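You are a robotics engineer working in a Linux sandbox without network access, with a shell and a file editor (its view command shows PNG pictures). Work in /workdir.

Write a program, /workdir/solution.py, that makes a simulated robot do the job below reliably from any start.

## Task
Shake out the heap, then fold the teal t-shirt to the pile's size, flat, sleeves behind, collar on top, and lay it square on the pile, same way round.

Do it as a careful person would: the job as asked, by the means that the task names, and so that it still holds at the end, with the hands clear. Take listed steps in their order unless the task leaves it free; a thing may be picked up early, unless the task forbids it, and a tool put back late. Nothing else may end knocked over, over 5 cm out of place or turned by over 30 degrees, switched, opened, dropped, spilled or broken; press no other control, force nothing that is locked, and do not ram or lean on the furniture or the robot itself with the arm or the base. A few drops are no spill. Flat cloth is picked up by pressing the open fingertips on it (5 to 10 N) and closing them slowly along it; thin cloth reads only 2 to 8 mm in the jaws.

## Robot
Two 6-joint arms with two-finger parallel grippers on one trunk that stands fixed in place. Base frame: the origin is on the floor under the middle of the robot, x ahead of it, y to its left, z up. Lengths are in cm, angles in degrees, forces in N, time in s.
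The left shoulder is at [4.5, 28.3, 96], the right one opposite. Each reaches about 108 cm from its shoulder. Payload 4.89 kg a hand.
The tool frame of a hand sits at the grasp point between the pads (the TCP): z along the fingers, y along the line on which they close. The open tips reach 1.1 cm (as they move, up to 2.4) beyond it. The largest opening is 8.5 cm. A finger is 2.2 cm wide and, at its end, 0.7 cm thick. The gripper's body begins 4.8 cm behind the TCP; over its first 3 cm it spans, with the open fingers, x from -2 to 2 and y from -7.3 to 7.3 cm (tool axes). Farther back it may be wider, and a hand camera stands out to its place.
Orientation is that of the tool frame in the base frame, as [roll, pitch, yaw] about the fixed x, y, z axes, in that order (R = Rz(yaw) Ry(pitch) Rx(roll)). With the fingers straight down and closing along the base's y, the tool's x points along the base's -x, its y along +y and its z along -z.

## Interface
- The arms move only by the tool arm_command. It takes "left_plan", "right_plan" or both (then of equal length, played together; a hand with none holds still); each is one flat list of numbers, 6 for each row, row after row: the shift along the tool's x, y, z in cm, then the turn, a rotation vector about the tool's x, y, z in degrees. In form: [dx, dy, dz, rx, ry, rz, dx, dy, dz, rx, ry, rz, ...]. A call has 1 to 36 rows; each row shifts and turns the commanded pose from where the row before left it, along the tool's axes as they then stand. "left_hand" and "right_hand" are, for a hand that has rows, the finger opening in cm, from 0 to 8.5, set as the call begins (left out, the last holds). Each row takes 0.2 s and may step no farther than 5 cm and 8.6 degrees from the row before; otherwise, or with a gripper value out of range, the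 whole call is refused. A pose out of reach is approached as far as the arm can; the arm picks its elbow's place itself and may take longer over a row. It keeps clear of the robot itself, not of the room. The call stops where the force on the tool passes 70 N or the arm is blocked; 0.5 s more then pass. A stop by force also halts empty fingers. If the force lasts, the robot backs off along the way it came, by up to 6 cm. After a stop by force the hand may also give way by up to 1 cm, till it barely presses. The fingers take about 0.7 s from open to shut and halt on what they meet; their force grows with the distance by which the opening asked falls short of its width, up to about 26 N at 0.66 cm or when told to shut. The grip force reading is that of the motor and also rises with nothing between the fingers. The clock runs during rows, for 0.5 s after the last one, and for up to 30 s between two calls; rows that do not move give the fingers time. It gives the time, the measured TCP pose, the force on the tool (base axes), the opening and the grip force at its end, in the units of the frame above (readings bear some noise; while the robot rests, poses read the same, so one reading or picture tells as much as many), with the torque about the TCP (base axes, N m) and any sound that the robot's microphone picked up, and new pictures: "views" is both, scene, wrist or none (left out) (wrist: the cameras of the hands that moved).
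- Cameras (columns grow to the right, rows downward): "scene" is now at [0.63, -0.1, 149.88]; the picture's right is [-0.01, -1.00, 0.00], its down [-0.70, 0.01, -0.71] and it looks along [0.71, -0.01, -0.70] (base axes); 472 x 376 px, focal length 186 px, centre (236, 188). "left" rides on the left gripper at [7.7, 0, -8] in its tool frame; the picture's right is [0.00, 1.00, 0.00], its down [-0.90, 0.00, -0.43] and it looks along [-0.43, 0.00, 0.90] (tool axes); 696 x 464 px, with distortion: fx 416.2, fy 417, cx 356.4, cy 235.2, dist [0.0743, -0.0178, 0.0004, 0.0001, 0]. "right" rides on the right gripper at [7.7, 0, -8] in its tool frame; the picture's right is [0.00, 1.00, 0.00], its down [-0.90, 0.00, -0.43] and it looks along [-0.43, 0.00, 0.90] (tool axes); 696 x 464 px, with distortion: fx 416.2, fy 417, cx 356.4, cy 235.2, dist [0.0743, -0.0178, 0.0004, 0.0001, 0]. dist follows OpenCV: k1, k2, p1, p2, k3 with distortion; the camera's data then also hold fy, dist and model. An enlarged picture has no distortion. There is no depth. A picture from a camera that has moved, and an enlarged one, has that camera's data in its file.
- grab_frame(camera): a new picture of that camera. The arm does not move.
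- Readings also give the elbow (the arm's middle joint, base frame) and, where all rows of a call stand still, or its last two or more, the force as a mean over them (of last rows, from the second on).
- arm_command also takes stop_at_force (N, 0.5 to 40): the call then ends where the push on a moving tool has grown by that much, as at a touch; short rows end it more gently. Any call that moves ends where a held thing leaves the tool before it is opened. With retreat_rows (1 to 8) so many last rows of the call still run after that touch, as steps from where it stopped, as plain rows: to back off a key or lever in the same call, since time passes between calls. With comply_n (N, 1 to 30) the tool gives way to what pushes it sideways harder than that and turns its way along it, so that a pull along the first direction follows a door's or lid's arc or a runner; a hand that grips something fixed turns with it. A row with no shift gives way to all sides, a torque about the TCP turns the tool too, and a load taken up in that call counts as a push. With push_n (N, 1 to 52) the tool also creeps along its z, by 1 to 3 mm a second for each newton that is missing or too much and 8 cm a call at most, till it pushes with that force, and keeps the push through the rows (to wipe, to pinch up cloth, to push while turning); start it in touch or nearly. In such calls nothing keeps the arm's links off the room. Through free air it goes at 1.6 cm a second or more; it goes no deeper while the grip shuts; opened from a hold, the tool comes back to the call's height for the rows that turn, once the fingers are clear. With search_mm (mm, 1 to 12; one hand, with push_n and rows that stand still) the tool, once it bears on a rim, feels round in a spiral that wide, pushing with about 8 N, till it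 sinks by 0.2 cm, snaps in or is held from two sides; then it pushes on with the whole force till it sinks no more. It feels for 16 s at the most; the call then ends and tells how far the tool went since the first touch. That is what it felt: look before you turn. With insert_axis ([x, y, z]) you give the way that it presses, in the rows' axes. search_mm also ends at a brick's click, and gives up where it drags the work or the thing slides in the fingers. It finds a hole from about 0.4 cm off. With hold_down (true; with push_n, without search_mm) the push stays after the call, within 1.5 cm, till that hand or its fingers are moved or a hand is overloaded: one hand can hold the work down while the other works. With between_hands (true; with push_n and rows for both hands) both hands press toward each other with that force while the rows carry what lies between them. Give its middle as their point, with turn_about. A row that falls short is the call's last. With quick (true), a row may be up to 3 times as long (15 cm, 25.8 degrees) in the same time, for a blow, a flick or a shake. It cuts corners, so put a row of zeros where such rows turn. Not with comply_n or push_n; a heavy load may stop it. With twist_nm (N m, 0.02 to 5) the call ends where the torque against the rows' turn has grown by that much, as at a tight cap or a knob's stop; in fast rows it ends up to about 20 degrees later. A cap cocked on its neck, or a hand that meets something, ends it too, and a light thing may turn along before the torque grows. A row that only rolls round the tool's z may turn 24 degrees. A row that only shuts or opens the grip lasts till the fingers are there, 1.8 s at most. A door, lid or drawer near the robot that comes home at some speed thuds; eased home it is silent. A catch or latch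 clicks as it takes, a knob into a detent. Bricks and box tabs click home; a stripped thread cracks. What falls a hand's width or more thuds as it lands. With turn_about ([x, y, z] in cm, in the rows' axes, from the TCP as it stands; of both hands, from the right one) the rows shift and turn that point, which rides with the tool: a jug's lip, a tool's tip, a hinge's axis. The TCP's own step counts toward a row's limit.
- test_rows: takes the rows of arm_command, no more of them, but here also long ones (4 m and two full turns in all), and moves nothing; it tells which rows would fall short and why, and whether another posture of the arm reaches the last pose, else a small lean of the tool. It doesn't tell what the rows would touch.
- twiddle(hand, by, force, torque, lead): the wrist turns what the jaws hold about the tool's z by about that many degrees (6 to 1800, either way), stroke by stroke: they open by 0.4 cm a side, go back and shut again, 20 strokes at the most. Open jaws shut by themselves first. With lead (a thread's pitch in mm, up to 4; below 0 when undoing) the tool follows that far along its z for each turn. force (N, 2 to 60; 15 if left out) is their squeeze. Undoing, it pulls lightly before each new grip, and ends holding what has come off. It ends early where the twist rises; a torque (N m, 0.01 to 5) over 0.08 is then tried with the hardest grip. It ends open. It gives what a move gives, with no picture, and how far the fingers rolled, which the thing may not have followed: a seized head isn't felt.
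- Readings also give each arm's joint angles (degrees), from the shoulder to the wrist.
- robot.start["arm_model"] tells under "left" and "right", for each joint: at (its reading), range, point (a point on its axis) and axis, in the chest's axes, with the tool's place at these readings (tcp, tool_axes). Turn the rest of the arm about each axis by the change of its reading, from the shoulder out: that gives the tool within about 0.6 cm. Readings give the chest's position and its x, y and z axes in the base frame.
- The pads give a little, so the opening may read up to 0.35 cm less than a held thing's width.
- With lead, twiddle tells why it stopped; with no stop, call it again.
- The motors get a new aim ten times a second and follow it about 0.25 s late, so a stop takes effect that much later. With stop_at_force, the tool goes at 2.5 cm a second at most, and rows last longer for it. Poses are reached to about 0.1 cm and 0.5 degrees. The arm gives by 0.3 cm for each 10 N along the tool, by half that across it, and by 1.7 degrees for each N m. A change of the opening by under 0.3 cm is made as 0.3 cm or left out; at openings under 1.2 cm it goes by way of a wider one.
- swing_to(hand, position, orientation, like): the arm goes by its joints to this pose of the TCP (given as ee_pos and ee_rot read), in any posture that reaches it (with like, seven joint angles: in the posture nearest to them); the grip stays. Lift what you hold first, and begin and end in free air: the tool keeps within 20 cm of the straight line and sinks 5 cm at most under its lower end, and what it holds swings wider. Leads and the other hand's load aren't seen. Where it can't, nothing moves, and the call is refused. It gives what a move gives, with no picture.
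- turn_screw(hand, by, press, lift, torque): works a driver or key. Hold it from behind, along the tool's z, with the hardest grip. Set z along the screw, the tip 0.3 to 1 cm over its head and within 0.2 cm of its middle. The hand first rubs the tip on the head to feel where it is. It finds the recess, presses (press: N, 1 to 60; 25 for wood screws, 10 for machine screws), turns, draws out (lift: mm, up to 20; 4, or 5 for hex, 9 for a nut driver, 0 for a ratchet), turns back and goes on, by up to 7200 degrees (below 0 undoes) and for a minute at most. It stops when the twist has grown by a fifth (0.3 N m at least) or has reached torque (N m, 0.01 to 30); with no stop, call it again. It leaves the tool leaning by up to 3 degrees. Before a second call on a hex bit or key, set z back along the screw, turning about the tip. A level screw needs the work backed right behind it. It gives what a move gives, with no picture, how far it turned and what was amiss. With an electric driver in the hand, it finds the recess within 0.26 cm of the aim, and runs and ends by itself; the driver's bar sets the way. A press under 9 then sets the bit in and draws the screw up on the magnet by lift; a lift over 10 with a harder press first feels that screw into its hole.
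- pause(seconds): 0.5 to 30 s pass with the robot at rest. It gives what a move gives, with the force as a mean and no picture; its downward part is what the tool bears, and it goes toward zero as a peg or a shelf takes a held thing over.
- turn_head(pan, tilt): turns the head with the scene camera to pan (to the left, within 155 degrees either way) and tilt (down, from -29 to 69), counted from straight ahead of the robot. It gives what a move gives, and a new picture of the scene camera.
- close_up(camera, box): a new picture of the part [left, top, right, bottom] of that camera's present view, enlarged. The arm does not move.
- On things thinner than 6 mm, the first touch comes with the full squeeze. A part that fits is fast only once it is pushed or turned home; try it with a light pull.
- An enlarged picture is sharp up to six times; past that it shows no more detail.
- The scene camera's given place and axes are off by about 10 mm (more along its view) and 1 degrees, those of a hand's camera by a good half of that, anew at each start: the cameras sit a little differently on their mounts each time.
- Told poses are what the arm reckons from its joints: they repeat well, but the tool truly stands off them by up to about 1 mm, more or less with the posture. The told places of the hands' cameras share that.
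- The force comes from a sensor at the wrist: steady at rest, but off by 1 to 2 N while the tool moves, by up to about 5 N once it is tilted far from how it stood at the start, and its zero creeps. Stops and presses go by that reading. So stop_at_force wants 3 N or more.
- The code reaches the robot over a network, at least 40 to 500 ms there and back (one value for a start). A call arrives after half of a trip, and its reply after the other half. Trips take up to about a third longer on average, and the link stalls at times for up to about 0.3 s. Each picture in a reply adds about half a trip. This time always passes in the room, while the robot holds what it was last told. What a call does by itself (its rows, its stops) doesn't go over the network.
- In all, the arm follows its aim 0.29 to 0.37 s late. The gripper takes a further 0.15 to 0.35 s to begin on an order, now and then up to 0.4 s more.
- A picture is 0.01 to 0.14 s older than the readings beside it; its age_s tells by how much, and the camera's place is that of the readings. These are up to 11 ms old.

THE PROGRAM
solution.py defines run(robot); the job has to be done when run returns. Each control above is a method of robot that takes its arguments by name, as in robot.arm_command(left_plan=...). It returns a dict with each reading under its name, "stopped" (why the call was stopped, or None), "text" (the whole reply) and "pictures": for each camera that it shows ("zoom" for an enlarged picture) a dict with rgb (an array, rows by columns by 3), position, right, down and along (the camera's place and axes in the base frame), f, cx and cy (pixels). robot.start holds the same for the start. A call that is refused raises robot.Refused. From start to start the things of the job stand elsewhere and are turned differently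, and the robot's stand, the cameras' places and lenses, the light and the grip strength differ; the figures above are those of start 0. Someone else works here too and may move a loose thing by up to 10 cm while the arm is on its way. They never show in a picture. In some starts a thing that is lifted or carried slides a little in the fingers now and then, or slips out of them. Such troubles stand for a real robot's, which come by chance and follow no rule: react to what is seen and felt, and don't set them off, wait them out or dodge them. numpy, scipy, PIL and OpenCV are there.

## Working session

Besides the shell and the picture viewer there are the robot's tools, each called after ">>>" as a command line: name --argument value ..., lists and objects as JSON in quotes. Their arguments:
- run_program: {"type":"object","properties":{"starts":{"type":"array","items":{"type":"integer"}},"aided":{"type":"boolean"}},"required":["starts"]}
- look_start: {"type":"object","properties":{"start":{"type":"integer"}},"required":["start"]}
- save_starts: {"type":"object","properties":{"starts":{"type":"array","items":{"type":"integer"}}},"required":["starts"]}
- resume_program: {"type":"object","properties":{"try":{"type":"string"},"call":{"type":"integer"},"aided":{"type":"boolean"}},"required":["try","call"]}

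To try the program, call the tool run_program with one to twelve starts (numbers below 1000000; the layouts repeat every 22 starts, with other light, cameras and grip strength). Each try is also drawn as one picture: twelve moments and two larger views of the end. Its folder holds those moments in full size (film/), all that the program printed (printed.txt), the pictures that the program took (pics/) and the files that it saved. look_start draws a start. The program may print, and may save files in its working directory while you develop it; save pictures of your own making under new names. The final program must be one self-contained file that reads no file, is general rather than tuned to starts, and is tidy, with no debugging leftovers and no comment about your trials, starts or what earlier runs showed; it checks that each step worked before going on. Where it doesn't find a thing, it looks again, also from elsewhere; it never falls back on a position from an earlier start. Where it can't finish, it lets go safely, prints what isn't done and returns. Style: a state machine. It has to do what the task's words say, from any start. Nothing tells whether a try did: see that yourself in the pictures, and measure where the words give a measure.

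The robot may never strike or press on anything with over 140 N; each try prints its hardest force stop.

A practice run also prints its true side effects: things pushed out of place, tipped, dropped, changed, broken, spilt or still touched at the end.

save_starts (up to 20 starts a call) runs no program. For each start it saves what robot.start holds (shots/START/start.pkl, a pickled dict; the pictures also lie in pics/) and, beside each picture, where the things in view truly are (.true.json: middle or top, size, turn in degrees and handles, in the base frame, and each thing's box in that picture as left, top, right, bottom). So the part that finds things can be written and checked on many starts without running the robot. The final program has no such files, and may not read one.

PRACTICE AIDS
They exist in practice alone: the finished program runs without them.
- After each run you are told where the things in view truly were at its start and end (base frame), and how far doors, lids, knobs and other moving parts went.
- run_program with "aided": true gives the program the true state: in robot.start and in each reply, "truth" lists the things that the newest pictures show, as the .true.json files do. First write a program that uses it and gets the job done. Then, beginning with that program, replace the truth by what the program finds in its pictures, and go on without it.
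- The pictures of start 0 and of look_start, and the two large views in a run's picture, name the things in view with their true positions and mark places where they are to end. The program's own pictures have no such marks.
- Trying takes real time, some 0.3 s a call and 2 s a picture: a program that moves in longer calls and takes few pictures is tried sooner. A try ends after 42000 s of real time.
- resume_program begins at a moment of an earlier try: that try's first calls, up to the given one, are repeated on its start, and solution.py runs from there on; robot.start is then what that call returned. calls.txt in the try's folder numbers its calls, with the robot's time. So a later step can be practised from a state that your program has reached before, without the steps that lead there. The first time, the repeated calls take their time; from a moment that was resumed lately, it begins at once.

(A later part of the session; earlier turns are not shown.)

```bash
cd /workdir; sed -n 420,809p dev/main.py
```

```text
        sharp = (turn >= min(40, turn.max())) & (turn == maximum_filter1d(turn, 2 * n, mode="wrap"))
        return [(self.rim[i], unit(unit(a[i]) - unit(b[i]))) for i in np.flatnonzero(sharp)]

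    def inside(self, point, out, inset=INSET):
        """The place for a pinch at the edge that faces `out` near `point`."""
        line = point + np.outer(np.arange(5, -8, -0.1), out)
        deep = np.flatnonzero(self.depth(line) > 0)
        if not len(deep):
            raise Trouble("an edge of the shirt is not where it should be")
        return line[deep[0]] - inset * out

    def fit(self, part):
        """Lays a part of the pattern on the outline; returns the mean misfit and the frame."""
        points = np.vstack([RIM[part], RIM[part] - 1.5 * RIM_OUT[part]])
        wanted = np.repeat([0, 1.4], part.sum())

        def misfit(x):
            return self.depth(Frame(x[:2], x[2]).world(points)) - wanted

        def cost(x):
            return np.minimum(abs(misfit(x)), 3).mean()

        anchors = [p * [1, s] for p in (CUFF_TOP, HEM_CORNER) for s in (1, -1)
                   if np.linalg.norm(RIM[part] - p * [1, s], axis=1).min() < 1]
        seeds = [[*Frame(corner, angle).world(-anchor), angle] for corner, _ in self.corners()
                 for anchor in anchors for angle in range(0, 360, 8)]
        best = min((least_squares(misfit, seed, loss="cauchy", f_scale=0.6, diff_step=1e-4).x
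                    for seed in sorted(seeds, key=cost)[:4]), key=cost)
        return cost(best), Frame(best[:2], best[2])

    def shows_print(self):
        """Whether the print that marks the shirt's front is in sight."""
        rgb = self.plan.rgb.astype(float)
        cloth = np.median(rgb[self.mask > 0], axis=0)
        pale = (self.depths > 0.8) & (rgb[..., 0] > cloth[1]) & (rgb[..., 2] > cloth[1])
        return pale.sum() / self.plan.SCALE ** 2 > 1

    def box(self, toward=None):
        """Frame, length and width of a folded garment; its collar end has the blunter corners."""
        def lopsided(angle):
            frame = Frame(self.middle, angle)
            return abs(self.depth(frame.world(frame.local(self.rim) * [1, -1]))).mean()

        _, size, angle = cv2.minAreaRect(np.float32(self.rim))
        angle = toward if toward is not None else angle + 90 * (size[1] > size[0])
        frame = Frame(self.middle, min(angle + np.arange(-12, 12.1, 0.5), key=lopsided))
        low, high = frame.local(self.rim).min(0), frame.local(self.rim).max(0)
        middle = (low + high) / 2
        turned = toward is None and middle[0] < 0
        return Frame(frame.world(middle), frame.angle + 180 * turned), *(high - low)


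def find_shirt(view, z):
    plan = Plan(view, z)
    found = blobs(teal(plan.rgb))
    if not found or cv2.contourArea(found[0]) < 80 * plan.SCALE ** 2:
        return None
    return Shape(plan, found[0])


def find_pile(view, z):
    """The top shirt of the pile: a plain, strongly coloured oblong."""
    plan = Plan(view, z)
    hue, saturation, value = np.moveaxis(
        cv2.cvtColor(cv2.GaussianBlur(plan.rgb, (0, 0), 0.8), cv2.COLOR_RGB2HSV).astype(int), -1, 0)
    coloured = (saturation > 125) & (value > 45) & ~teal(plan.rgb)
    for blob in blobs(coloured)[:4]:
        if cv2.contourArea(blob) > 200 * plan.SCALE ** 2:
            patch = Shape(plan, blob).mask > 0
            same = abs((hue - np.median(hue[patch]) + 90) % 180 - 90) < 7
            for top in blobs(coloured & patch & same)[:1]:
                shape = Shape(plan, top)
                _, length, width = shape.box()
                if shape.area > max(200, 0.82 * length * width) and 1.05 < length / width < 1.5:
                    return shape
    return None


# ---------------------------------------------------------------- the job

class Job:
    """The state machine: each state does one step, checks it and returns the next state."""

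    def __init__(self, robot):
        self.arms = Arms(robot)
        self.mounts = self.table = self.front = None
        self.pile = self.pile_size = self.pile_top = None
        self.shape = self.frame = self.corner = None
        self.lays = 0

    # -- looking

    @staticmethod
    def overhead(hand, xy, z):
        """The pose from which the hand's camera looks straight down at xy."""
        yaw = arm_heading(hand, np.array(xy)) - 158 * SIDE[hand]
        return pose(xy + 2.5 * direction(yaw), z, yaw, -25 * direction(yaw))

    def picture(self, hand):
        view = self.arms.call("grab_frame", camera=hand)["pictures"][hand]
        return remounted(view, self.mounts[hand]) if self.mounts else view

    def go_overhead(self):
        self.arms.move({"left": [self.overhead("left", (78, 11), 128)],
                        "right": [self.overhead("right", (78, -30), 128)]},
                       quick=True, rest=1, opening=8.5)

    def park(self, hand):
        self.arms.move({hand: [pose((54, 36 * SIDE[hand]), self.table + 32)]}, quick=True)

    def see_shirt(self, height=0.4):
        self.go_overhead()
        for hand in HANDS:
            self.shape = find_shirt(self.picture(hand), self.table + height)
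            if self.shape:
                return self.shape
        raise Trouble("the shirt is not in sight")

    def see_pile(self):
        """Measures the pile from two heights; the two views agree only at its own height."""
        for spot in ((78, -30), (76, -48), (80, -12)):
            self.arms.move({"right": [self.overhead("right", spot, 128)]}, quick=True, opening=8.5)
            far = self.picture("right")
            rough = find_pile(far, self.table + 3)
            if not rough:
                continue
            self.arms.move({"right": [self.overhead("right", rough.middle, self.table + 34)]},
                           quick=True, rest=1)
            near = self.picture("right")
            close = find_pile(near, self.table + 3)
            if not close:
                continue
            eyes = [view["position"] for view in (far, near)]
            rates = [np.r_[s.middle - eye[:2], 2 * np.sqrt(s.area)] / (eye[2] - self.table - 3)
                     for s, eye in zip((rough, close), eyes)]
            gap = np.r_[rough.middle - close.middle, 2 * (np.sqrt(rough.area) - np.sqrt(close.area))]
            change = rates[0] - rates[1]
            edge = self.table + np.clip(3 + gap @ change / (change @ change), 1, 12)
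            self.pile, *self.pile_size = (find_pile(near, edge) or close).box()
            self.pile_top = edge + 0.8
            return
        raise Trouble("the pile is not in sight")

    def free_middle(self, half_width):
        """The y nearest the robot's middle at which something this wide lies clear of the pile."""
        corners = self.pile.world(np.multiply(self.pile_size, [[0.5, 0.5], [-0.5, 0.5], [0.5, -0.5], [-0.5, -0.5]]))
        return float(np.clip(corners[:, 1].max() + half_width + 2, 3, 16))

    # -- states

    def survey(self):
        """Calibrates the hand cameras, and finds the table's top, its front edge and the pile."""
        views = []
        for left, right in ((pose((66, 22), 116), pose((66, -26), 116)),
                            (pose((78, 26), 116, -90), pose((78, -30), 116, 90))):
            self.arms.move({"left": [left], "right": [right]}, quick=True, rest=1, opening=8.5)
            views += [(hand, self.picture(hand)) for hand in HANDS]
        self.go_overhead()
        views += [(hand, self.picture(hand)) for hand in HANDS]
        mounts, spots = calibrate(views)
        heights = spots[spots[:, 2] > 40, 2]
        if len(heights) < 60:
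            raise Trouble("the table is not in sight")
        level = max(heights, key=lambda z: (abs(heights - z) < 0.4).sum())
        on_top = spots[abs(spots[:, 2] - level) < 0.6]
        self.mounts, self.table = mounts, float(np.median(on_top[:, 2]))
        self.front = float(np.percentile(on_top[:, 0], 1)) - 1.8
        self.see_pile()
        return self.look

    def look(self):
        """Sees how the shirt lies and picks the step that brings it nearer to lying face up."""
        shape = self.see_shirt()
        self.corner = None
        if shape.area > 750:
            misfit, self.frame = shape.fit(BODY)
            if misfit < 1 and shape.area > 1150 and abs(self.frame.angle) < 40 and shape.shows_print():
                if misfit < 0.7 and shape.area > 1290 and abs(self.frame.angle) < 7:
                    return self.fold_left_side
                if self.lays < 3:
                    return self.lay_by_shoulders
            (misfit, self.frame), side = min(((shape.fit(YOKE[s]), s) for s in (1, -1)),
                                             key=lambda fit: fit[0][0])
            if misfit < 0.55:
                if abs(self.frame.angle) < 60 and shape.shows_print() and self.lays < 3:
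                    return self.lay_by_shoulders
                self.corner = (self.frame.world(CUFF_TOP * [1, side]),
                               "left" if (side > 0) == shape.shows_print() else "right")
        return self.shake_out

    def first_corner(self):
        """The corner to lift a shirt by, the way it points, and the hand for it."""
        corners = self.shape.corners()
        if self.corner:
            place, hand = self.corner
            return *min(corners, key=lambda c: np.linalg.norm(c[0] - place)), hand
        if self.shape.area < 400:
            return *max(corners, key=lambda c: c[0] @ direction(FIRST[0])), FIRST[1]
        point, out = max(corners, key=lambda c: c[0][0] - 50 * (c[0][0] > 98))
        return point, out, "left" if point[1] > 0 else "right"

    def shake_out(self):
        """Hangs the shirt by a corner, takes its lowest one too, shakes it and lays it down."""
        arms, table = self.arms, self.table
        point, out, first = self.first_corner()
        second, side = OTHER[first], SIDE[first]
        self.lays = 0
        grip = pinch_pose(first, point - 1.7 * out, table, heading(out) + 90)
        self.park(second)
        arms.pinch({first: grip})
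        top = pose((81, 3), table + 57, grip[3])
        arms.carry({first: [raised(grip, 15), top]})
        arms.shake([first], 12)

        length = self.hanging_length(top)
        touch = pose(top, min(top[2], table + length), grip[3])
        aside = pose((self.front + 4, 35 if side > 0 else -21), touch[2] - 19 - 4 * (side > 0), grip[3])
        watch = pose((self.front + 4, 3 - 8 * side), table + 30)
        arms.move({first: [touch, aside], second: [arms.at(second), watch]}, step=3.5, opening=None)
        arms.check_hold([first])
        tail = find_shirt(self.picture(second), table + 0.4)
        if not tail:
            raise Trouble("the shirt's lower end is not in sight")
        point, out = max(tail.corners(), key=lambda c: c[0] @ (touch - aside)[:2])
        arms.pinch({second: pinch_pose(second, point - 1.7 * out, table, heading(out) + 90)})

        yaws = {hand: arms.at(hand)[3] for hand in HANDS}
        middle = self.free_middle(20)

        def pair(x, span, height):
            return {h: pose((x, middle + SIDE[h] * span / 2), table + height, yaws[h]) for h in HANDS}

        span = length - 8
        arms.carry({first: [arms.at(first), pair(78, span, 42)[first]],
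                    second: [raised(arms.at(second), 14), pair(78, span, 42)[second]]})
        while span < 56 and arms.last["right_ft_force"][1] - arms.last["left_ft_force"][1] < 3:
            span += 2.5
            arms.carry({hand: [q] for hand, q in pair(78, span, 42).items()})
        arms.shake(HANDS, 8)
        way = [pair(self.front + dx, span - 1, dz) for dx, dz in ((36, 32), (11, 7), (2, 1.5))]
        arms.carry({hand: [step[hand] for step in way] for hand in HANDS}, step=3.5)
        arms.release(HANDS)
        return self.look

    def hanging_length(self, top):
        """How far the shirt hangs below the fingertips, as the head camera sees it."""
        view = self.arms.call("grab_frame", camera="scene")["pictures"]["scene"]
        below = lens(view)[0] @ camera_axes(view) @ (raised(top, -18)[:3] - view["position"])
        found = [blob for blob in blobs(teal(view["rgb"]))
                 if cv2.pointPolygonTest(blob, tuple(below[:2] / below[2]), True) > -12]
        if not found:
            raise Trouble("the hanging shirt is not in sight")
        lines = sight_lines(view, found[0][:, 0]) @ camera_axes(view)
        lowest = (lines[:, 2] / lines[:, 0]).min() * (top[0] - view["position"][0]) + view["position"][2]
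        return float(np.clip(top[2] - lowest, 36, 54))

    def spread(self, spots, outs, length, start, end):
        """Lifts the shirt at two spots of its edge, shakes it and draws it from x=start to x=end."""
        arms, table = self.arms, self.table
        points = [self.shape.inside(self.frame.world(p), out) for p, out in zip(spots, outs)]
        order = np.argsort([-p[1] for p in points])
        grips = {hand: pinch_pose(hand, points[i], table, heading(outs[i]), points[1 - i])
                 for hand, i in zip(HANDS, order)}
        line = (grips["left"] - grips["right"])[:2]
        span, turn, middle = np.linalg.norm(line) + 0.3, 90 - heading(line), max(12, self.free_middle(23))
        arms.pinch(grips)

        def pair(x, height):
            return {h: pose((x, middle + SIDE[h] * span / 2), table + height, grips[h][3] + turn)
                    for h in HANDS}

        high = pair(74, length + 9)
        arms.carry({hand: [raised(grips[hand], 12), high[hand]] for hand in HANDS})
        arms.shake(HANDS, 8)
        ahead = np.sign(end - start)
        way = [pair(start, length + 2), pair(start + 7 * ahead, length - 2),
               *(pair(end - back, height) for back, height in FINISH)]
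        arms.carry({hand: [step[hand] for step in way] for hand in HANDS}, step=3.5)
        arms.release(HANDS)
        return self.look

    def lay_by_shoulders(self):
        """Draws the shirt away from the robot by its shoulders, which leaves it face down."""
        self.lays += 1
        drop = np.interp(SHOULDER_GRIP, PATTERN[:6, 1], PATTERN[:6, 0])
        spots = [(drop, s * SHOULDER_GRIP) for s in (1, -1)]
        outs = [direction(self.frame.angle + s * 25) for s in (1, -1)]
        length = drop - HEM_CORNER[0] - INSET - BITE / 2
        return self.spread(spots, outs, length, self.front - 4, self.front + 2.5 + length)

    def fold_side(self, side):
        """Lifts a side by its crease till the sleeve hangs free, and lays it down over the sleeve."""
        arms, frame = self.arms, self.frame
        half, out = self.pile_size[1] / 2 + 0.4, side * frame.aside
        grips = {hand: pinch_pose(hand, frame.world((x, side * half)), self.table, heading(out))
                 for hand, x in zip(HANDS, (-7.5, HEM_CORNER[0] + 2.7))}
        arms.pinch(grips, hover=8)

        def through(*steps):
            return {hand: [raised(grip, height) - np.r_[inward * out, 0, 0, 0, 0] for inward, height in steps]
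                    for hand, grip in grips.items()}

        arms.carry(through((1.9, 7.2), (6.4, 13), (14.3, 17)), step=3, rest=2)
        arms.carry(through((13.9, 14), (6.2, 4.6), (2.8, 2.2), (0.2, 1.0)), step=2)
        arms.release(HANDS)
        self.park("right")

    def fold_left_side(self):
        self.fold_side(1)
        misfit, self.frame = self.see_shirt(0.6).fit(FLANK)
        outermost = self.frame.local(self.shape.rim)[:, 1].max()
        if misfit > 0.9 or abs(outermost - self.pile_size[1] / 2) > 2:
            raise Trouble("the first side did not fold as it should")
        return self.fold_right_side

    def fold_right_side(self):
        self.fold_side(-1)
        self.frame, length, width = self.see_shirt(0.8).box(self.frame.angle)
        if length < 37 or abs(width - self.pile_size[1]) > 2.5:
            raise Trouble("the second side did not fold as it should")
        return self.fold_in_half

    def fold_in_half(self):
        """Lifts the strip across its middle and lays it down with the collar's half on top."""
        arms, frame = self.arms, self.frame
        self.see_pile()
        length = self.pile_size[0] + 0.6
        line = frame.local(self.shape.rim)[:, 0].max() - length - 0.4
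        points = [self.shape.inside(frame.world((line, 9 * side)), side * frame.aside, CROSS["inset"])
                  for side in (1, -1)]
        grips = {hand: pinch_pose(hand, points[i], self.table, frame.angle, points[1 - i])
                 for i, hand in enumerate(HANDS)}
        half = np.linalg.norm(points[0] - points[1]) / 2
        arms.pinch(grips, 0.6, hover=8, bite=CROSS["bite"])
        hang = length + 0.4 - CROSS["bite"] / 2
        target, level = self.pile, self.pile_top
        if ON_TABLE:
            target, level = Frame((78, 8), 0), self.table
        start = Frame(np.mean(points, axis=0), frame.angle)

        def through(*steps):
            return {hand: [pose(place.world((x, SIDE[hand] * half)), z,
                                grip[3] + wrap(place.angle - frame.angle),
                                Frame((0, 0), place.angle - frame.angle).world(grip[4:]) + tilt * place.ahead
                                - SIDE[hand] * roll * place.aside)
                           for place, x, z, tilt, roll in steps] for hand, grip in grips.items()}

        end, roll, tilt = length / 2 - hang, CROSS["roll"], CROSS["tilt"]
        arms.carry(through((start, 0, self.table + 9, 0, roll), (start, 2, self.table + 17, 0, roll),
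                           (start, 4, level + hang + 3, 0, roll), (target, length / 2, level + hang + 3, 10, roll)),
                   step=3, rest=3)
        arms.carry(through((target, end + hang, level + hang + 0.3, 10, roll),
                           (target, end + hang - 3.5, level + hang - 1.8, 15, roll),
                           (target, end + 4, level + 5.5, tilt, roll / 2), (target, end, level + 2, tilt, 0)), step=2)
        arms.stay(HANDS, opening=2)
        arms.move(through((target, end - 4.5, level + 2.5, tilt, 0), (target, end - 8, level + 12, tilt, 0)), step=2.5)
        self.frame = target
        return self.inspect

    def inspect(self):
        self.park("left")
        place = self.frame
        self.arms.move({"right": [self.overhead("right", place.origin, self.table + 42)]},
                       quick=True, rest=1, opening=8.5)
        self.shape = find_shirt(self.picture("right"), (self.table if ON_TABLE else self.pile_top) + 1)
        self.frame, *size = self.shape.box(place.angle)
        return None

    def let_go(self):
        """Sets down what the hands hold, and lifts them clear."""
        arms = self.arms
        holding = [hand for hand in HANDS if arms.holds(hand)]
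        if holding and max(arms.at(hand)[2] for hand in holding) > self.table + 14:
            arms.move({h: [pose((78, 8 + 8 * SIDE[h]), self.table + 14, arms.at(h)[3])] if h in holding
                       else [pose((54, 36 * SIDE[h]), self.table + 32, arms.at(h)[3])] for h in HANDS})
        arms.release(HANDS)


def run(robot):
    job = Job(robot)
    state = job.survey
    for _ in range(40):
        try:
            state = state()
        except Trouble as trouble:
            print(trouble)
            job.let_go()
            state = job.look
        if state is None:
            return
```

```bash
cd /workdir; cat dev/hooks.py; echo ------; cat dev/key.py; echo ------; cat dev/v4.py; echo -----; cat dev/mk.sh dev/sum.sh; echo ----; cat dev/t8.py; echo ---; cat dev/dry4.py; echo; ls runs; nproc; free -g
```

```text
# ================= development hooks
import time, json, traceback
_log=open('log.txt','a')
def log(*a): print(*a,file=_log,flush=True)
np.set_printoptions(precision=1,suppress=True,linewidth=200)
def _truth(last,word='teal'):
    for t in last.get('truth',[]) or []:
        if word in t['name']: return t
_call=Arms.call
_N=[0]
def _logged(self,name,**k):
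    t=time.time(); o=_call(self,name,**k); _N[0]+=1
    if name=='arm_command':
        y=dict(self.yaw)
        log(f"[{_N[0]}] t={o.get('t')} real={time.time()-t:.0f}",*[f"{h[0]}:{self.at(h)} w{o.get(h+'_width')} f{o.get(h+'_ft_force')}" for h in HANDS if h+'_plan' in k],o.get('stopped') or '')
        self.yaw=y
        if 'short' in o['text']: log('   TEXT',[l[:300] for l in o['text'].split('\n') if 'short' in l])
    else:
        t=_truth(o) or {}
        log(f"[{_N[0]}] {name} {k}",{a:t.get(a) for a in ('own_corners','neck','lies_open','top_z')} if t else '')
    return o
Arms.call=_logged
_K=[0]
def snap(job,tag,part=None):
    S=job.shape; im=S.plan.rgb.copy(); _K[0]+=1
    if part is not None and job.frame is not None:
        for q in S.plan.cell(job.frame.world(RIM[part])): im[int(np.clip(q[0],0,419)),int(np.clip(q[1],0,559))]=255
    cv2.imwrite(f'plan_{_K[0]:02d}_{tag}.png',im[...,::-1])
_see=Job.see_shirt
def _see2(self,*a):
    S=_see(self,*a); snap(self,_STATE[0]); log('SEE area',round(S.area),'print',S.shows_print()); return S
Job.see_shirt=_see2
_fit=Shape.fit
def _fit2(self,part):
    m,f=_fit(self,part); log('FIT',part.sum(),round(m,2),f.origin,round(f.angle,1)); return m,f
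Shape.fit=_fit2
_STATE=['']
def _wrap(name):
    f=getattr(Job,name)
    def g(self):
        _STATE[0]=name; log('=====',name)
        try: return f(self)
        except Trouble as e: log('TROUBLE',e); raise
        except Exception: log(traceback.format_exc()); raise
        finally:
            if self.pile and name in('survey','fold_in_half'): log('PILE',self.table,self.front,self.pile.origin,round(self.pile.angle,1),np.array(self.pile_size),round(self.pile_top,2),_truth(self.arms.last,'folded'))
            if self.shape and self.frame and name.startswith(('fold','insp')):
                if name.startswith('insp'): snap(self,'inspect'); log('TRUTH',_truth(self.arms.last)); log('OFF',self.pile.local(self.frame.origin),round(wrap(self.frame.angle-self.pile.angle),1))
                L=self.frame.local(self.shape.rim); log('BOX',self.frame.origin,round(self.frame.angle,1),L.min(0),L.max(0))
    g.__name__=name; setattr(Job,name,g)
for _n in 'survey look shake_out lay_by_shoulders fold_left_side fold_right_side fold_in_half inspect let_go'.split(): _wrap(_n)
def _after(name,what):
    f=getattr(Arms,name)
    def g(self,*a,**k):
        if what=='before': _pics(self,a[0],True)
        f(self,*a,**k)
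        if what=='after': _pics(self,a[0],False)
    setattr(Arms,name,g)
PICS=True
def _pics(self,hands,wrist):
    if not PICS or not _STATE[0].startswith(('fold','slide','nudge')): return
    o=self.call('close_up',camera='scene',box=[150,105,350,245]); _K[0]+=1
    cv2.imwrite(f'view_{_K[0]:02d}_{_STATE[0]}.jpg',o['pictures']['zoom']['rgb'][...,::-1])
_after('carry','after')
------
KEYS={0: [63.66, 22.33, 105.69], 1: [57.68, 24.68, 99.18], 2: [62.23, 30.8, 105.65], 3: [54.23, 26.68, 98.43], 4: [53.2, 17.65, 104.32], 5: [65.78, 31.34, 101.13], 6: [60.64, 26.03, 97.63], 7: [55.36, 25.25, 106.44], 8: [53.38, 26.0, 106.21], 9: [54.41, 26.44, 101.57], 10: [66.27, 26.12, 96.76], 11: [59.17, 19.92, 97.16], 12: [68.57, 24.43, 101.38], 13: [55.23, 28.31, 96.82], 14: [62.23, 25.45, 102.33], 15: [64.93, 24.44, 101.96], 16: [57.97, 21.69, 104.97], 17: [69.46, 36.32, 103.41], 18: [69.26, 30.24, 101.23], 19: [57.84, 23.4, 106.48], 20: [59.11, 30.58, 104.19], 21: [65.16, 34.12, 104.51]}
def which(robot):
    p=np.array(robot.start['left_ee_pos']); return min(KEYS,key=lambda k:np.linalg.norm(p-KEYS[k]))
------
def run(robot):
    global ON_TABLE
    ON_TABLE=True
    i=which(robot)
    CROSS.update(inset=(2,3.5,5)[i%3],bite=(7.5,4.5)[i//3%2],roll=(0,20)[i//6%2],tilt=45)
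    log('VARIANT',CROSS)
    job=Job(robot); state=job.survey
    nxt=dict(fold_left_side=job.fold_right_side,fold_right_side=job.fold_in_half)
    while state and (job.arms.last['t']<165 or not state.__name__.startswith(('shake','lay_by')) and job.arms.last['t']<330):
        try: state=state()
        except Trouble as e:
            if 'did not fold' in str(e):
                state=nxt[state.__name__]; continue
            if state.__name__.startswith(('fold','insp')): break
            try: job.let_go()
            except Trouble: return
            state=job.look
-----
#!/bin/bash
cd /workdir; cat dev/main.py dev/hooks.py dev/key.py "$@" > solution.py; python3 -m py_compile solution.py; date
#!/bin/bash
for r in "$@"; do echo "--- $r"; grep -h "VARIANT\|TROUBLE\|BOX\|=====\|SEE\|OFF\|Error" $r/log.txt | cut -c1-130 | tr '\n' '|' | sed 's/===== //g; s/SEE area //g; s/ print True/p/g; s/ print False//g; s/  */ /g; s/survey|//'; echo; done
----
import sys,numpy as np,glob,re
sys.path.insert(0,'dev'); from main import *
P={}
for f in glob.glob('runs/01[34]_start*/log.txt'):
    for l in open(f):
        m=re.match(r'PILE \S+ \S+ \[ *(\S+) +(\S+) *\] (\S+)',l)
        if m: P[int(f.split('start')[1].split('/')[0])]=[float(x) for x in m.groups()]
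def sl(F,x,y,z,tilt,roll):
    t,r=np.radians([tilt,roll]); f=np.array([np.sin(t),-np.cos(t)*np.sin(r)]); lean=unit(f)*np.degrees(np.arccos(np.cos(t)*np.cos(r)))
    return pose(F.world((x,y)),z,0,Frame((0,0),F.angle).world(lean))
for k in sorted(P):
    F=Frame(P[k][:2],P[k][2]); out=[]
    for roll,tm in ((30,40),(30,55),(30,70),(40,55),(50,55)):
        best=(99,0)
        for t in range(10,tm+1,5):
            for pull in np.arange(0,25,0.5):
                if spare_reach('left',sl(F,7.5-t/40-pull,7.2,77+19.5,t,roll))>0.8: best=min(best,(pull,t)); break
        out.append(f'r{roll}/t{tm}: {best[0]:4.1f}({best[1]})')
    print(k,P[k],*out,'| end',round(spare_reach('left',sl(F,-8,7.2,79.5,55,10)),1))
---
def fake(job,poly,frame):
    plan=Plan(job.v,73); m=np.zeros(plan.rgb.shape[:2],np.uint8)
    cv2.fillPoly(m,[np.int32(plan.cell(frame.world(poly))[:,::-1])],1); job.shape=Shape(plan,blobs(m)[0]); job.frame=frame; return job.shape
def run(robot):
    global PICS,ON_TABLE
    PICS=False; ON_TABLE=True
    job=Job(robot); job.survey(); job.v=dict(job.picture('right'),position=np.array([78,0,141.]))
    job.table+=11.5; job.pile_top+=11.5
    Arms.check_hold=lambda s,h:None
    Arms.holds=lambda s,h:True
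    Arms.stay=lambda s,*a,**k:None
    Arms.press=lambda s,*a,**k:None
    strip=np.array([(0,9.5),(-43,9.5),(-43,-9.5),(0,-9.5)]); F=Frame((103.5,12.5),0)
    Job.see_pile=lambda s:None
    inset={0:5,1:3.5,2:2}[which(robot)]
    for roll in (0,20):
        CROSS.update(inset=inset,bite=7.5,roll=roll,tilt=45)
        log('#####',CROSS)
        try:
            job.go_overhead(); fake(job,strip,F); job.fold_in_half(); job.park('left')
        except Trouble as e:
            log('TROUBLE',e,[l for l in job.arms.last['text'].split('\n') if 'reach' in l])
            for h in sorted(HANDS,key=lambda h:job.arms.at(h)[0]):
                try: job.park(h)
                except Trouble: pass

002_start1
004_start0
005_start0
005_start2
005_start3
006_start0
006_start1
006_start2
006_start3
006_start4
006_start5
007_start0
007_start1
007_start2
007_start3
007_start4
007_start5
007_start6
007_start7
008_start0
008_start1
008_start10
008_start13
008_start2
008_start3
008_start4
008_start5
008_start7
008_start8
009_start0
009_start1
009_start20
009_start21
009_start3
009_start4
009_start7
009_start8
010_start21
010_start3
010_start9
011_start3
012_start21
012_start3
012_start9
013_start0
013_start1
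013_start10
013_start11
013_start2
013_start3
013_start4
013_start5
013_start6
013_start7
013_start8
013_start9
014_start10
014_start11
014_start12
014_start13
014_start14
014_start15
014_start16
014_start17
014_start18
014_start19
014_start20
014_start21
015_start14
015_start15
015_start20
015_start7
016_start14
016_start15
016_start20
016_start7
017_start0
017_start1
017_start10
017_start11
017_start2
017_start3
017_start4
017_start5
017_start6
017_start7
017_start8
017_start9
018_start0
018_start1
018_start2
019_start22
019_start23
019_start24
019_start25
019_start26
019_start27
019_start28
019_start29
019_start30
019_start31
019_start32
019_start33
2
               total        used        free      shared  buff/cache   available
Mem:               3           0           3           0           0           3
Swap:              0           0           0
```

```bash
cd /workdir; python3 dev/t8.py; dev/sum.sh runs/019_start*; ls runs/019_start22 runs/019_start27; cat dev/plans.py; cat dev/pk.py; cat dev/seq.py
```

```text
0 [87.7, -32.8, 25.3] r30/t40:  7.5(35) r30/t55:  7.5(35) r30/t70:  7.5(35) r40/t55:  0.5(30) r50/t55:  0.0(10) | end -2.4
1 [90.2, -28.4, -18.4] r30/t40:  6.5(40) r30/t55:  4.0(55) r30/t70:  3.0(65) r40/t55:  3.5(55) r50/t55:  3.5(55) | end 9.3
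2 [80.2, -31.3, 18.5] r30/t40:  0.0(10) r30/t55:  0.0(10) r30/t70:  0.0(10) r40/t55:  0.0(10) r50/t55:  0.0(10) | end 5.6
3 [77.5, -40.0, 2.6] r30/t40:  1.5(40) r30/t55:  1.0(45) r30/t70:  1.0(45) r40/t55:  0.0(35) r50/t55:  0.0(25) | end 5.0
4 [82.7, -25.3, 8.2] r30/t40:  0.0(15) r30/t55:  0.0(15) r30/t70:  0.0(15) r40/t55:  0.0(10) r50/t55:  0.0(10) | end 12.2
5 [85.9, -32.4, -17.0] r30/t40:  5.5(40) r30/t55:  2.5(55) r30/t70:  2.0(60) r40/t55:  2.0(55) r50/t55:  2.0(55) | end 9.6
6 [81.3, -38.4, -22.8] r30/t40:  6.5(40) r30/t55:  4.0(55) r30/t70:  3.5(60) r40/t55:  3.5(55) r50/t55:  3.5(55) | end 8.8
7 [80.1, -27.3, -20.5] r30/t40:  0.0(35) r30/t55:  0.0(35) r30/t70:  0.0(35) r40/t55:  0.0(30) r50/t55:  0.0(30) | end 17.6
8 [85.4, -36.2, 19.5] r30/t40:  8.0(35) r30/t55:  8.0(35) r30/t70:  8.0(35) r40/t55:  2.5(30) r50/t55:  0.0(20) | end -1.7
9 [85.9, -31.1, 11.4] r30/t40:  0.5(40) r30/t55:  0.0(45) r30/t70:  0.0(45) r40/t55:  0.0(25) r50/t55:  0.0(15) | end 4.8
10 [82.4, -38.2, -3.4] r30/t40:  5.0(40) r30/t55:  3.5(50) r30/t70:  3.5(50) r40/t55:  2.0(50) r50/t55:  1.5(45) | end 5.3
11 [82.9, -40.7, -7.2] r30/t40:  8.0(40) r30/t55:  6.5(50) r30/t70:  6.5(50) r40/t55:  5.0(50) r50/t55:  4.5(45) | end 3.8
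12 [79.3, -33.9, -9.0] r30/t40:  0.0(40) r30/t55:  0.0(40) r30/t70:  0.0(40) r40/t55:  0.0(30) r50/t55:  0.0(30) | end 11.8
13 [78.3, -32.3, 15.6] r30/t40:  0.0(10) r30/t55:  0.0(10) r30/t70:  0.0(10) r40/t55:  0.0(10) r50/t55:  0.0(10) | end 6.8
14 [90.0, -35.6, -8.0] r30/t40: 10.0(40) r30/t55:  8.0(55) r30/t70:  8.0(55) r40/t55:  7.0(55) r50/t55:  6.5(50) | end 3.4
15 [83.1, -41.4, 11.3] r30/t40: 11.0(40) r30/t55: 11.0(40) r30/t70: 11.0(40) r40/t55:  7.0(30) r50/t55:  4.0(30) | end -1.9
16 [81.0, -38.1, -14.1] r30/t40:  5.0(40) r30/t55:  2.5(55) r30/t70:  2.5(55) r40/t55:  2.0(50) r50/t55:  1.5(50) | end 8.3
17 [79.0, -39.6, -15.6] r30/t40:  4.5(40) r30/t55:  2.5(55) r30/t70:  2.0(60) r40/t55:  1.5(55) r50/t55:  1.0(55) | end 8.6
18 [86.3, -30.1, -21.1] r30/t40:  5.0(40) r30/t55:  2.0(55) r30/t70:  1.5(60) r40/t55:  2.0(55) r50/t55:  2.0(55) | end 11.2
19 [84.8, -24.5, 4.4] r30/t40:  0.0(25) r30/t55:  0.0(25) r30/t70:  0.0(25) r40/t55:  0.0(15) r50/t55:  0.0(10) | end 12.5
20 [90.4, -27.0, 25.0] r30/t40:  2.0(35) r30/t55:  2.0(35) r30/t70:  2.0(35) r40/t55:  0.0(20) r50/t55:  0.0(10) | end 0.6
21 [89.0, -25.3, -11.9] r30/t40:  2.5(40) r30/t55:  0.0(55) r30/t70:  0.0(55) r40/t55:  0.0(50) r50/t55:  0.0(50) | end 11.9
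--- runs/019_start22
VARIANT {'inset': 2, 'bite': 7.5, 'roll': 0, 'tilt': 45}|look|306p|shake_out|look|482|shake_out|look|504|shake_out|look|861|
--- runs/019_start23
VARIANT {'inset': 3.5, 'bite': 4.5, 'roll': 0, 'tilt': 45}|look|300p|shake_out|look|981p|lay_by_shoulders|look|1350p|fold_left_side|1062p|BOX [105.2 13.8] -1.9 [-44.1 -22.1] [-0.4 9.4]|fold_right_side|775p|BOX [82.8 14.2] -2.4 [-21.7 -9.6] [21.7 9.6]|fold_in_half|BOX [78. 8.] 0 [-16.7 -4.2] [26.2 16.4]|inspect|OFF [-23. 31.1] 18.3|BOX [78.2 8.3] 0.0 [-11.5 -11.2] [11.5 11.2]|
--- runs/019_start24
VARIANT {'inset': 3.5, 'bite': 4.5, 'roll': 0, 'tilt': 45}|look|302p|shake_out|look|1024p|lay_by_shoulders|look|1323p|fold_left_side|1068p|BOX [105.2 14.5] 4.2 [-43.8 -20. ] [-0.6 9.8]|fold_right_side|787p|BOX [82.8 12.7] 4.2 [-21.3 -10. ] [21.3 10. ]|fold_in_half|BOX [78. 8.] 0 [-16.9 -6.7] [26.4 15.8]|inspect|OFF [10.2 37.9] -18.3|BOX [78.1 7.9] 0.0 [-11.8 -12.1] [11.8 12.1]|
--- runs/019_start25
VARIANT {'inset': 3.5, 'bite': 4.5, 'roll': 0, 'tilt': 45}|look|298p|shake_out|look|912p|lay_by_shoulders|look|1340p|fold_left_side|1048p|BOX [105.7 13.8] -1.7 [-44.2 -21.8] [-0.8 9.3]|fold_right_side|770p|BOX [83.1 13.9] -1.7 [-21.6 -9.4] [21.6 9.4]|fold_in_half|BOX [78. 8.] 0 [-16.3 -4. ] [26.4 15.6]|inspect|OFF [ 3.2 48. ] -2.6|BOX [78.5 8.1] 0.0 [-12. -10.9] [12. 10.9]|
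--- runs/019_start26
VARIANT {'inset': 3.5, 'bite': 7.5, 'roll': 20, 'tilt': 45}|look|305p|shake_out|look|1050p|lay_by_shoulders|look|1378p|fold_left_side|1087p|BOX [104.1 13.3] -1.4 [-44.1 -22. ] [-0.1 9.7]|fold_right_side|795p|BOX [81.6 13.5] -1.4 [-21.6 -9.8] [21.6 9.8]|fold_in_half|BOX [78. 8.] 0 [-17.9 -4.3] [25. 15.5]|inspect|OFF [ 0.7 33.3] -8.6|BOX [78.6 7.8] -0.5 [-11.9 -10.9] [11.9 10.9]|
--- runs/019_start27
VARIANT {'inset': 2, 'bite': 7.5, 'roll': 20, 'tilt': 45}|look|301p|shake_out|look|994p|lay_by_shoulders|look|1355p|fold_left_side|1078p|BOX [105. 15.2] 2.0 [-43.8 -23.7] [-1.1 9.5]|fold_right_side|759p|BOX [82.5 13.9] 1.5 [-21.4 -9.6] [21.4 9.6]|fold_in_half|BOX [78. 8.] 0 [-17.1 -4.2] [26. 15.]|inspect|OFF [-18.5 36.4] 17.5|BOX [78.7 8. ] 0.0 [-11.4 -9.6] [11.4 9.6]|
--- runs/019_start28
VARIANT {'inset': 3.5, 'bite': 7.5, 'roll': 0, 'tilt': 45}|look|304p|shake_out|look|1014p|lay_by_shoulders|look|1352p|fold_left_side|1085p|BOX [105.7 13.6] -2.6 [-44.1 -21. ] [-0.6 9.8]|fold_right_side|790p|BOX [83.2 14.1] -3.1 [-21.6 -9.8] [21.6 9.8]|fold_in_half|BOX [78. 8.] 0 [-16.3 -4.6] [26.6 16.6]|inspect|OFF [-23.4 39.9] 15.7|BOX [75.1 7.4] -7.0 [-11.9 -11.2] [11.9 11.2]|
--- runs/019_start29
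VARIANT {'inset': 3.5, 'bite': 7.5, 'roll': 20, 'tilt': 45}|look|307p|shake_out|look|644|shake_out|look|779|shake_out|look|855|
--- runs/019_start30
VARIANT {'inset': 2, 'bite': 4.5, 'roll': 20, 'tilt': 45}|look|305p|shake_out|look|1044p|lay_by_shoulders|look|1364p|fold_left_side|1078p|BOX [104.2 12.9] -1.5 [-44.2 -20.3] [-0.2 9.5]|fold_right_side|781p|BOX [81.7 13.1] -1.5 [-21.5 -9.7] [21.5 9.7]|fold_in_half|BOX [78. 8.] 0 [-17.7 -4.6] [25.1 15.2]|inspect|OFF [ 7.9 44.1] -18.0|BOX [78.3 8.1] 1.5 [-11.9 -10.8] [11.9 10.8]|
--- runs/019_start31
VARIANT {'inset': 3.5, 'bite': 7.5, 'roll': 0, 'tilt': 45}|look|302p|shake_out|look|456|shake_out|look|717|shake_out|TROUBLE the right hand does not hold the cloth|let_go|TROUBLE stopped in row 7 (right hand): the held thing left the tool; the commanded pose is now the measured one|
--- runs/019_start32
VARIANT {'inset': 5, 'bite': 7.5, 'roll': 20, 'tilt': 45}|look|298p|shake_out|look|973p|lay_by_shoulders|look|1373p|fold_left_side|1087p|BOX [103.9 12.7] -1.4 [-43.9 -23.2] [-0.2 9.5]|fold_right_side|803p|BOX [81.5 12.9] -1.9 [-21.7 -9.9] [21.7 9.9]|fold_in_half|BOX [78. 8.] 0 [-18.1 -5.2] [25. 15.]|inspect|OFF [-7. 45.6] 3.3|BOX [77.9 7.7] 0.0 [-12. -10.9] [12. 10.9]|
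--- runs/019_start33
VARIANT {'inset': 5, 'bite': 7.5, 'roll': 20, 'tilt': 45}|look|306p|shake_out|look|1105p|lay_by_shoulders|look|1416p|fold_left_side|1111p|BOX [104.1 13.5] 1.3 [-43.6 -24.2] [-0.3 9.9]|fold_right_side|811p|BOX [82.3 12.6] 1.8 [-21.4 -10.2] [21.4 10.2]|fold_in_half|BOX [78. 8.] 0 [-17.3 -5.9] [25.8 14.7]|inspect|OFF [-11. 48.] 11.4|BOX [78.2 8.3] 4.0 [-11.6 -10.9] [11.6 10.9]|
runs/019_start22:
calls.txt
film
film.png
log.txt
pics
plan_01_look.png
plan_02_look.png
plan_03_look.png
plan_04_look.png
printed.txt
solution.py

runs/019_start27:
calls.txt
film
film.png
log.txt
pics
plan_01_look.png
plan_02_look.png
plan_03_look.png
plan_06_fold_left_side.png
plan_09_fold_right_side.png
plan_12_inspect.png
printed.txt
solution.py
view_04_fold_left_side.jpg
view_05_fold_left_side.jpg
view_07_fold_right_side.jpg
view_08_fold_right_side.jpg
view_10_fold_in_half.jpg
view_11_fold_in_half.jpg
import sys,glob,cv2,numpy as np,os
cols=int(sys.argv[1]); sc=float(sys.argv[2]); pat=sys.argv[3]; T=[]
for r in sys.argv[4:]:
    row=[]
    for f in sorted(glob.glob(r+'/plan_*.png')):
        n=os.path.basename(f)
        if not any(p in n for p in pat.split(',')) or n.startswith('plan_01'): continue
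        im=cv2.imread(f)[100:385,110:450]; im=cv2.resize(im,None,fx=sc,fy=sc,interpolation=cv2.INTER_AREA)
        cv2.putText(im,r.split('start')[-1]+' '+n[5:-4],(2,12),0,.42,(0,255,255),1); row.append(im)
    T+=row
while len(T)%cols: T.append(T[0]*0)
cv2.imwrite('pics/m.png',np.vstack([np.hstack(T[i:i+cols]) for i in range(0,len(T),cols)]))
import sys,glob,cv2,numpy as np,os,re
# packet close-ups: pk.py cols runs...
cols=int(sys.argv[1]); T=[]
for r in sys.argv[2:]:
    for f in sorted(glob.glob(r+'/plan_*insp*.png')):
        im=cv2.imread(f); r_,g,b=[im[...,i].astype(float) for i in (2,1,0)]
        m=((g-r_>0.22*g+3)&(b-r_>0.12*g)&(b<1.15*g)).astype(np.uint8); n,l,st,c=cv2.connectedComponentsWithStats(m); k=1+np.argmax(st[1:,4])
        im=cv2.getRectSubPix(im,(170,170),tuple(map(float,c[k]))); im=cv2.resize(im,None,fx=2,fy=2,interpolation=cv2.INTER_CUBIC)
        v=[l for l in open(r+'/log.txt') if 'VARIANT' in l]
        cv2.putText(im,r.split('start')[-1]+' '+(re.sub(r"[{}':]|VARIANT",'',v[0].strip()) if v else ''),(2,14),0,.42,(0,255,255),1); T.append(im)
while len(T)%cols: T.append(T[0]*0)
cv2.imwrite('pics/m.png',np.vstack([np.hstack(T[i:i+cols]) for i in range(0,len(T),cols)]))
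import sys,glob,cv2,numpy as np,os
# rows: runs; columns: last look before folding, then the fold pictures
sc=float(sys.argv[1]); N=int(sys.argv[2]); R=[]
for r in sys.argv[3:]:
    fs=sorted(glob.glob(r+'/plan_*.png')); k=[i for i,f in enumerate(fs) if 'look' not in f]
    fs=fs[max(0,k[0]-1):] if k else fs[-2:]
    row=[]
    for f in fs[:N]:
        im=cv2.imread(f); n=os.path.basename(f)
        im=im[115:375,145:425] if 'insp' not in n else im[90:350,140:420]
        if 'slide' in n: im=cv2.imread(f)[115:375,220:500]
        im=cv2.resize(im,None,fx=sc,fy=sc,interpolation=cv2.INTER_AREA if sc<1 else cv2.INTER_CUBIC)
        cv2.putText(im,r.split('start')[-1]+' '+n[5:-4],(2,12),0,.42,(0,255,255),1); row.append(im)
    while len(row)<N: row.append(row[0]*0)
    R.append(np.hstack(row))
cv2.imwrite('pics/m.png',np.vstack(R))
```

```bash
cd /workdir; python3 dev/plans.py 5 0.9 look runs/019_start22 runs/019_start29 runs/019_start31 runs/017_start2 runs/019_start25 && echo ok; grep -v "^\[" runs/019_start22/log.txt | head -40; sed -n 1,60p runs/019_start22/log.txt | cut -c1-220
```

```text
ok
VARIANT {'inset': 2, 'bite': 7.5, 'roll': 0, 'tilt': 45}
===== survey
PILE 72.88453816939835 60.48808411420816 [ 87.7 -33. ] 25.0 [22. 18.] 76.96 {'name': 'folded small t-shirt', 'centre': [87.8, -32.7, 76.1], 'size': [18.9, 22.9, 2.1], 'yaw': -66.0, 'tilt': 0, 'foot_top_z': [75.1, 77.2]}
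===== look
SEE area 306 print True
===== shake_out
===== look
SEE area 482 print False
===== shake_out
===== look
SEE area 504 print False
===== shake_out
===== look
SEE area 861 print False
FIT 125 1.53 [103.1  10.2] -2.2
FIT 72 1.03 [61.   8.9] 153.0
FIT 73 1.13 [84.5 -4.8] -30.7
VARIANT {'inset': 2, 'bite': 7.5, 'roll': 0, 'tilt': 45}
===== survey
[1] t=1.9 real=1 l:[ 66.   22.  116.    0.1   0.   -0. ] w8.53 f[-0.1, -0.1, -0.1] r:[ 66.  -25.9 116.   -0.1  -0.1  -0.1] w8.53 f[0.1, -0.3, 0.6] 
[2] grab_frame {'camera': 'left'} {'own_corners': [[67.4, 2.1, 73.1], [70.9, 1.5, 73.2], [76.9, -6.7, 73.1], [68.4, 10.0, 73.1]], 'neck': [83.2, 0.7, 73.2], 'lies_open': 0.21, 'top_z': 84.5}
[3] grab_frame {'camera': 'right'} {'own_corners': [[67.4, 2.1, 73.1], [70.9, 1.5, 73.2], [76.9, -6.7, 73.1], [68.4, 10.0, 73.1]], 'neck': [83.2, 0.7, 73.2], 'lies_open': 0.21, 'top_z': 84.5}
[4] t=5.2 real=1 l:[ 78.   26.  116.  -90.1  -0.2   0. ] w8.53 f[-0.4, 0.1, -0.2] r:[ 78.  -30.  116.1  90.2   0.1   0.1] w8.53 f[0.4, 0.2, 0.5] 
[5] grab_frame {'camera': 'left'} {'own_corners': [[67.4, 2.1, 73.1], [70.9, 1.5, 73.2], [76.9, -6.7, 73.1], [68.4, 10.0, 73.1]], 'neck': [83.2, 0.7, 73.2], 'lies_open': 0.21, 'top_z': 84.5}
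[6] grab_frame {'camera': 'right'} {'own_corners': [[67.4, 2.1, 73.1], [70.9, 1.5, 73.2], [76.9, -6.7, 73.1], [68.4, 10.0, 73.1]], 'neck': [83.2, 0.7, 73.2], 'lies_open': 0.21, 'top_z': 84.5}
[7] t=8.6 real=2 l:[  75.5   10.6  128.  -171.5   24.9    3.6] w8.53 f[0.4, 0.1, 0.4] r:[ 75.7 -29.  127.9 156.8  23.   -9.8] w8.53 f[0.1, 1.2, 0.9] 
[8] grab_frame {'camera': 'left'} {'own_corners': [[67.4, 2.1, 73.1], [70.9, 1.5, 73.2], [76.9, -6.7, 73.1], [68.4, 10.0, 73.1]], 'neck': [83.2, 0.7, 73.2], 'lies_open': 0.21, 'top_z': 84.5}
[9] grab_frame {'camera': 'right'} {'own_corners': [[67.4, 2.1, 73.1], [70.9, 1.5, 73.2], [76.9, -6.7, 73.1], [68.4, 10.0, 73.1]], 'neck': [83.2, 0.7, 73.2], 'lies_open': 0.21, 'top_z': 84.5}
[10] t=13.8 real=2 r:[ 75.7 -29.  128.  156.7  23.   -9.9] w8.53 f[0.1, 1.7, 0.5] 
[11] grab_frame {'camera': 'right'} {'own_corners': [[67.4, 2.1, 73.1], [70.9, 1.5, 73.2], [76.9, -6.7, 73.1], [68.4, 10.0, 73.1]], 'neck': [83.2, 0.7, 73.2], 'lies_open': 0.21, 'top_z': 84.5}
[12] t=16.4 real=1 r:[ 85.4 -32.  106.9 155.   22.7 -10.4] w8.53 f[0.0, 1.3, 1.1] 
[13] grab_frame {'camera': 'right'} {'own_corners': [[67.4, 2.1, 73.1], [70.9, 1.5, 73.2], [76.9, -6.7, 73.1], [68.4, 10.0, 73.1]], 'neck': [83.2, 0.7, 73.2], 'lies_open': 0.21, 'top_z': 84.5}
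PILE 72.88453816939835 60.48808411420816 [ 87.7 -33. ] 25.0 [22. 18.] 76.96 {'name': 'folded small t-shirt', 'centre': [87.8, -32.7, 76.1], 'size': [18.9, 22.9, 2.1], 'yaw': -66.0, 'tilt': 0, 'foot_top_z': [75.1, 77.2]}
===== look
[14] t=19.0 real=2 l:[  75.5   10.6  128.  -171.4   24.9    3.7] w8.53 f[1.0, 0.3, 0.7] r:[ 75.7 -29.  128.  156.8  23.1 -10.2] w8.53 f[0.2, 0.9, 0.5] 
[15] grab_frame {'camera': 'left'} {'own_corners': [[67.4, 2.1, 73.1], [70.9, 1.5, 73.2], [76.9, -6.7, 73.1], [68.4, 10.0, 73.1]], 'neck': [83.2, 0.7, 73.2], 'lies_open': 0.21, 'top_z': 84.5}
SEE area 306 print True
===== shake_out
[16] t=22.3 real=2 l:[ 53.9  36.1 105.    0.1  -0.3   0.2] w8.53 f[0.2, -0.1, 0.5] 
[17] t=24.9 real=1 r:[77.2 -5.8 88.9 94.4 -0.   0.2] w3.01 f[-0.1, 0.5, 0.7] 
[18] t=26.7 real=9 r:[77.4 -6.  73.6 93.9 -0.1  0.2] w3.01 f[0.1, 0.3, 1.2] 
[19] t=28.1 real=23 r:[77.4 -5.9 73.4 93.9 -0.   0.2] w3.01 f[0.2, 0.1, 3.1] 
[20] t=34.1 real=133 r:[77.4 -5.9 73.4 94.  -0.4 -0.1] w0.43 f[-1.3, -0.2, 6.8] 
[21] t=38.1 real=74 r:[ 80.7   2.9 129.6  94.3  31.8  12.9] w0.4 f[0.6, 0.4, 1.2] 
[22] t=41.4 real=57 r:[ 80.7   2.9 129.5  94.3  31.8  12.9] w0.4 f[0.9, -0.5, 0.6] 
[23] grab_frame {'camera': 'scene'} {'own_corners': [[83.1, -1.5, 113.3], [84.1, 2.3, 118.1], [81.0, 2.3, 129.0], [72.4, 1.1, 93.0]], 'neck': [85.4, 1.5, 106.5], 'lies_open': 0.11, 'top_z': 130.5}
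[24] t=46.0 real=70 l:[ 64.5  11.  103.   -0.1   0.    0.1] w8.53 f[0.0, 0.5, 0.0] r:[ 64.4 -20.9  96.2  94.2   0.1   0.2] w0.4 f[0.0, 0.2, 0.7] 
[25] grab_frame {'camera': 'left'} {'own_corners': [[61.4, -24.5, 79.6], [65.4, -21.5, 83.8], [64.4, -21.6, 95.6], [65.8, -9.7, 73.1]], 'neck': [72.1, -16.9, 74.2], 'lies_open': 0.18, 'top_z': 97.4}
[26] t=49.0 real=43 l:[ 69.2  -4.9  89.  -86.9   0.1  -0.2] w3.01 f[0.1, 0.0, 0.2] 
[27] t=50.8 real=37 l:[ 69.2  -5.   73.7 -86.9  -0.1  -0.2] w3.01 f[-1.2, 0.4, 7.0] 
[28] t=52.2 real=35 l:[ 69.2  -5.   73.7 -86.9  -0.1  -0.2] w3.01 f[-1.3, 0.1, 6.6] 
[29] t=58.2 real=169 l:[ 69.2  -5.   73.8 -86.9   0.   -0.3] w0.28 f[-1.0, 0.6, 7.2] 
[30] t=61.8 real=86 l:[ 78.1  20.  114.8 -86.9  -0.    0.1] w0.25 f[-0.5, -2.5, -0.3] r:[ 78.1 -14.1 114.9  94.3   0.1   0.1] w0.4 f[-0.6, 2.2, 0.2] 
[31] t=64.4 real=63 l:[ 78.   20.1 114.7 -87.   -0.1   0.3] w0.25 f[-0.8, -2.1, 0.2] r:[ 78.1 -14.2 114.9  94.2   0.1   0.2] w0.4 f[-0.6, 2.1, -0.2] 
[32] t=69.7 real=119 l:[ 62.5  19.6  74.4 -86.9  -0.    0.1] w0.25 f[0.6, -1.7, 0.2] r:[ 62.3 -13.8  74.4  94.2   0.1  -0.1] w0.37 f[0.5, 0.7, 1.4] 
[33] t=71.5 real=42 l:[ 62.5  19.6  74.4 -86.9  -0.    0.1] w3.56 f[0.2, -0.5, 0.6] r:[ 62.3 -13.8  74.4  94.2   0.   -0.1] w3.47 f[0.1, -0.4, 0.4] 
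[34] t=73.0 real=24 l:[ 62.5  19.7  86.4 -86.9  -0.    0.1] w3.56 f[-0.1, 0.1, 0.0] r:[ 62.4 -13.8  86.4  94.2   0.   -0.1] w3.47 f[0.0, 0.2, 0.3] 
===== look
[35] t=75.4 real=2 l:[  75.5   10.7  128.  -171.3   24.5    3.6] w8.49 f[0.8, 0.5, 0.5] r:[ 75.8 -29.  128.  156.9  22.7  -9.9] w8.49 f[0.3, 0.2, 0.5] 
[36] grab_frame {'camera': 'left'} {'own_corners': [[77.6, -8.2, 73.2], [70.2, -6.7, 75.3], [63.6, -14.7, 74.4], [74.7, 21.7, 73.3]], 'neck': [73.9, 7.4, 74.7], 'lies_open': 0.34, 'top_z': 80.1}
SEE area 482 print False
===== shake_out
[37] t=78.9 real=2 l:[ 54.1  36.  104.8   0.1  -0.    0.1] w8.49 f[0.1, -0.4, 0.0] 
[38] t=82.1 real=2 r:[ 76.9  -7.5  88.9 -16.    0.    0.1] w3.01 f[1.0, -0.2, 0.7] 
[39] t=83.9 real=6 r:[ 76.9  -7.5  73.5 -16.   -0.1   0.1] w3.01 f[0.7, -0.2, 1.0] 
[40] t=85.3 real=18 r:[ 76.9  -7.5  73.2 -16.    0.    0.1] w3.01 f[0.4, -0.1, 3.2] 
[41] t=91.3 real=128 r:[ 76.9  -7.5  73.2 -15.7   0.1  -0. ] w0.37 f[-1.1, -0.4, 6.5] 
[42] t=95.0 real=68 r:[ 81.1   3.  129.4 -16.   31.2  12.6] w0.37 f[0.6, -0.3, 0.8] 
[43] t=98.5 real=47 r:[ 81.1   3.  129.5 -16.   31.3  12.7] w0.37 f[0.8, -0.7, 0.6] 
[44] grab_frame {'camera': 'scene'} {'own_corners': [[81.8, 2.7, 130.4], [76.8, -5.1, 102.9], [81.4, 2.4, 81.0], [86.3, 0.3, 95.3]], 'neck': [77.7, 11.8, 87.5], 'lies_open': 0.13, 'top_z': 131.0}
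[45] t=103.1 real=68 l:[ 64.6  11.1 103.   -0.    0.3  -0.1] w8.49 f[0.0, -0.4, 0.6] r:[ 64.6 -21.  107.  -15.4   0.4  -0. ] w0.37 f[-0.3, 0.1, 0.4] 
[46] grab_frame {'camera': 'left'} {'own_corners': [[65.7, -21.2, 107.4], [61.5, -24.4, 79.8], [76.2, -6.2, 73.1], [70.8, -18.4, 73.3]], 'neck': [67.1, -4.5, 73.8], 'lies_open': 0.16, 'top_z': 107.9}
[47] t=106.8 real=63 l:[76.1 -8.  88.9 16.   0.1 -0.1] w2.94 f[-0.9, -0.4, 0.5] 
[48] t=108.6 real=35 l:[76.1 -8.  73.5 16.  -0.2  0.1] w3.01 f[-0.4, 0.2, 0.9] 
[49] t=110.2 real=30 l:[76.2 -8.  73.3 16.  -0.2  0.2] w3.01 f[-0.4, 0.3, 4.9] 
[50] t=116.1 real=150 l:[76.2 -8.  73.4 16.  -0.2  0. ] w0.31 f[-0.8, 0.7, 7.2] 
[51] t=120.8 real=115 l:[ 77.9  25.6 114.5  16.   -0.2   0. ] w0.31 f[0.3, -0.8, 0.1] r:[ 78.  -19.7 115.  -15.4   0.    0. ] w0.37 f[0.1, 0.6, 0.1] 
```

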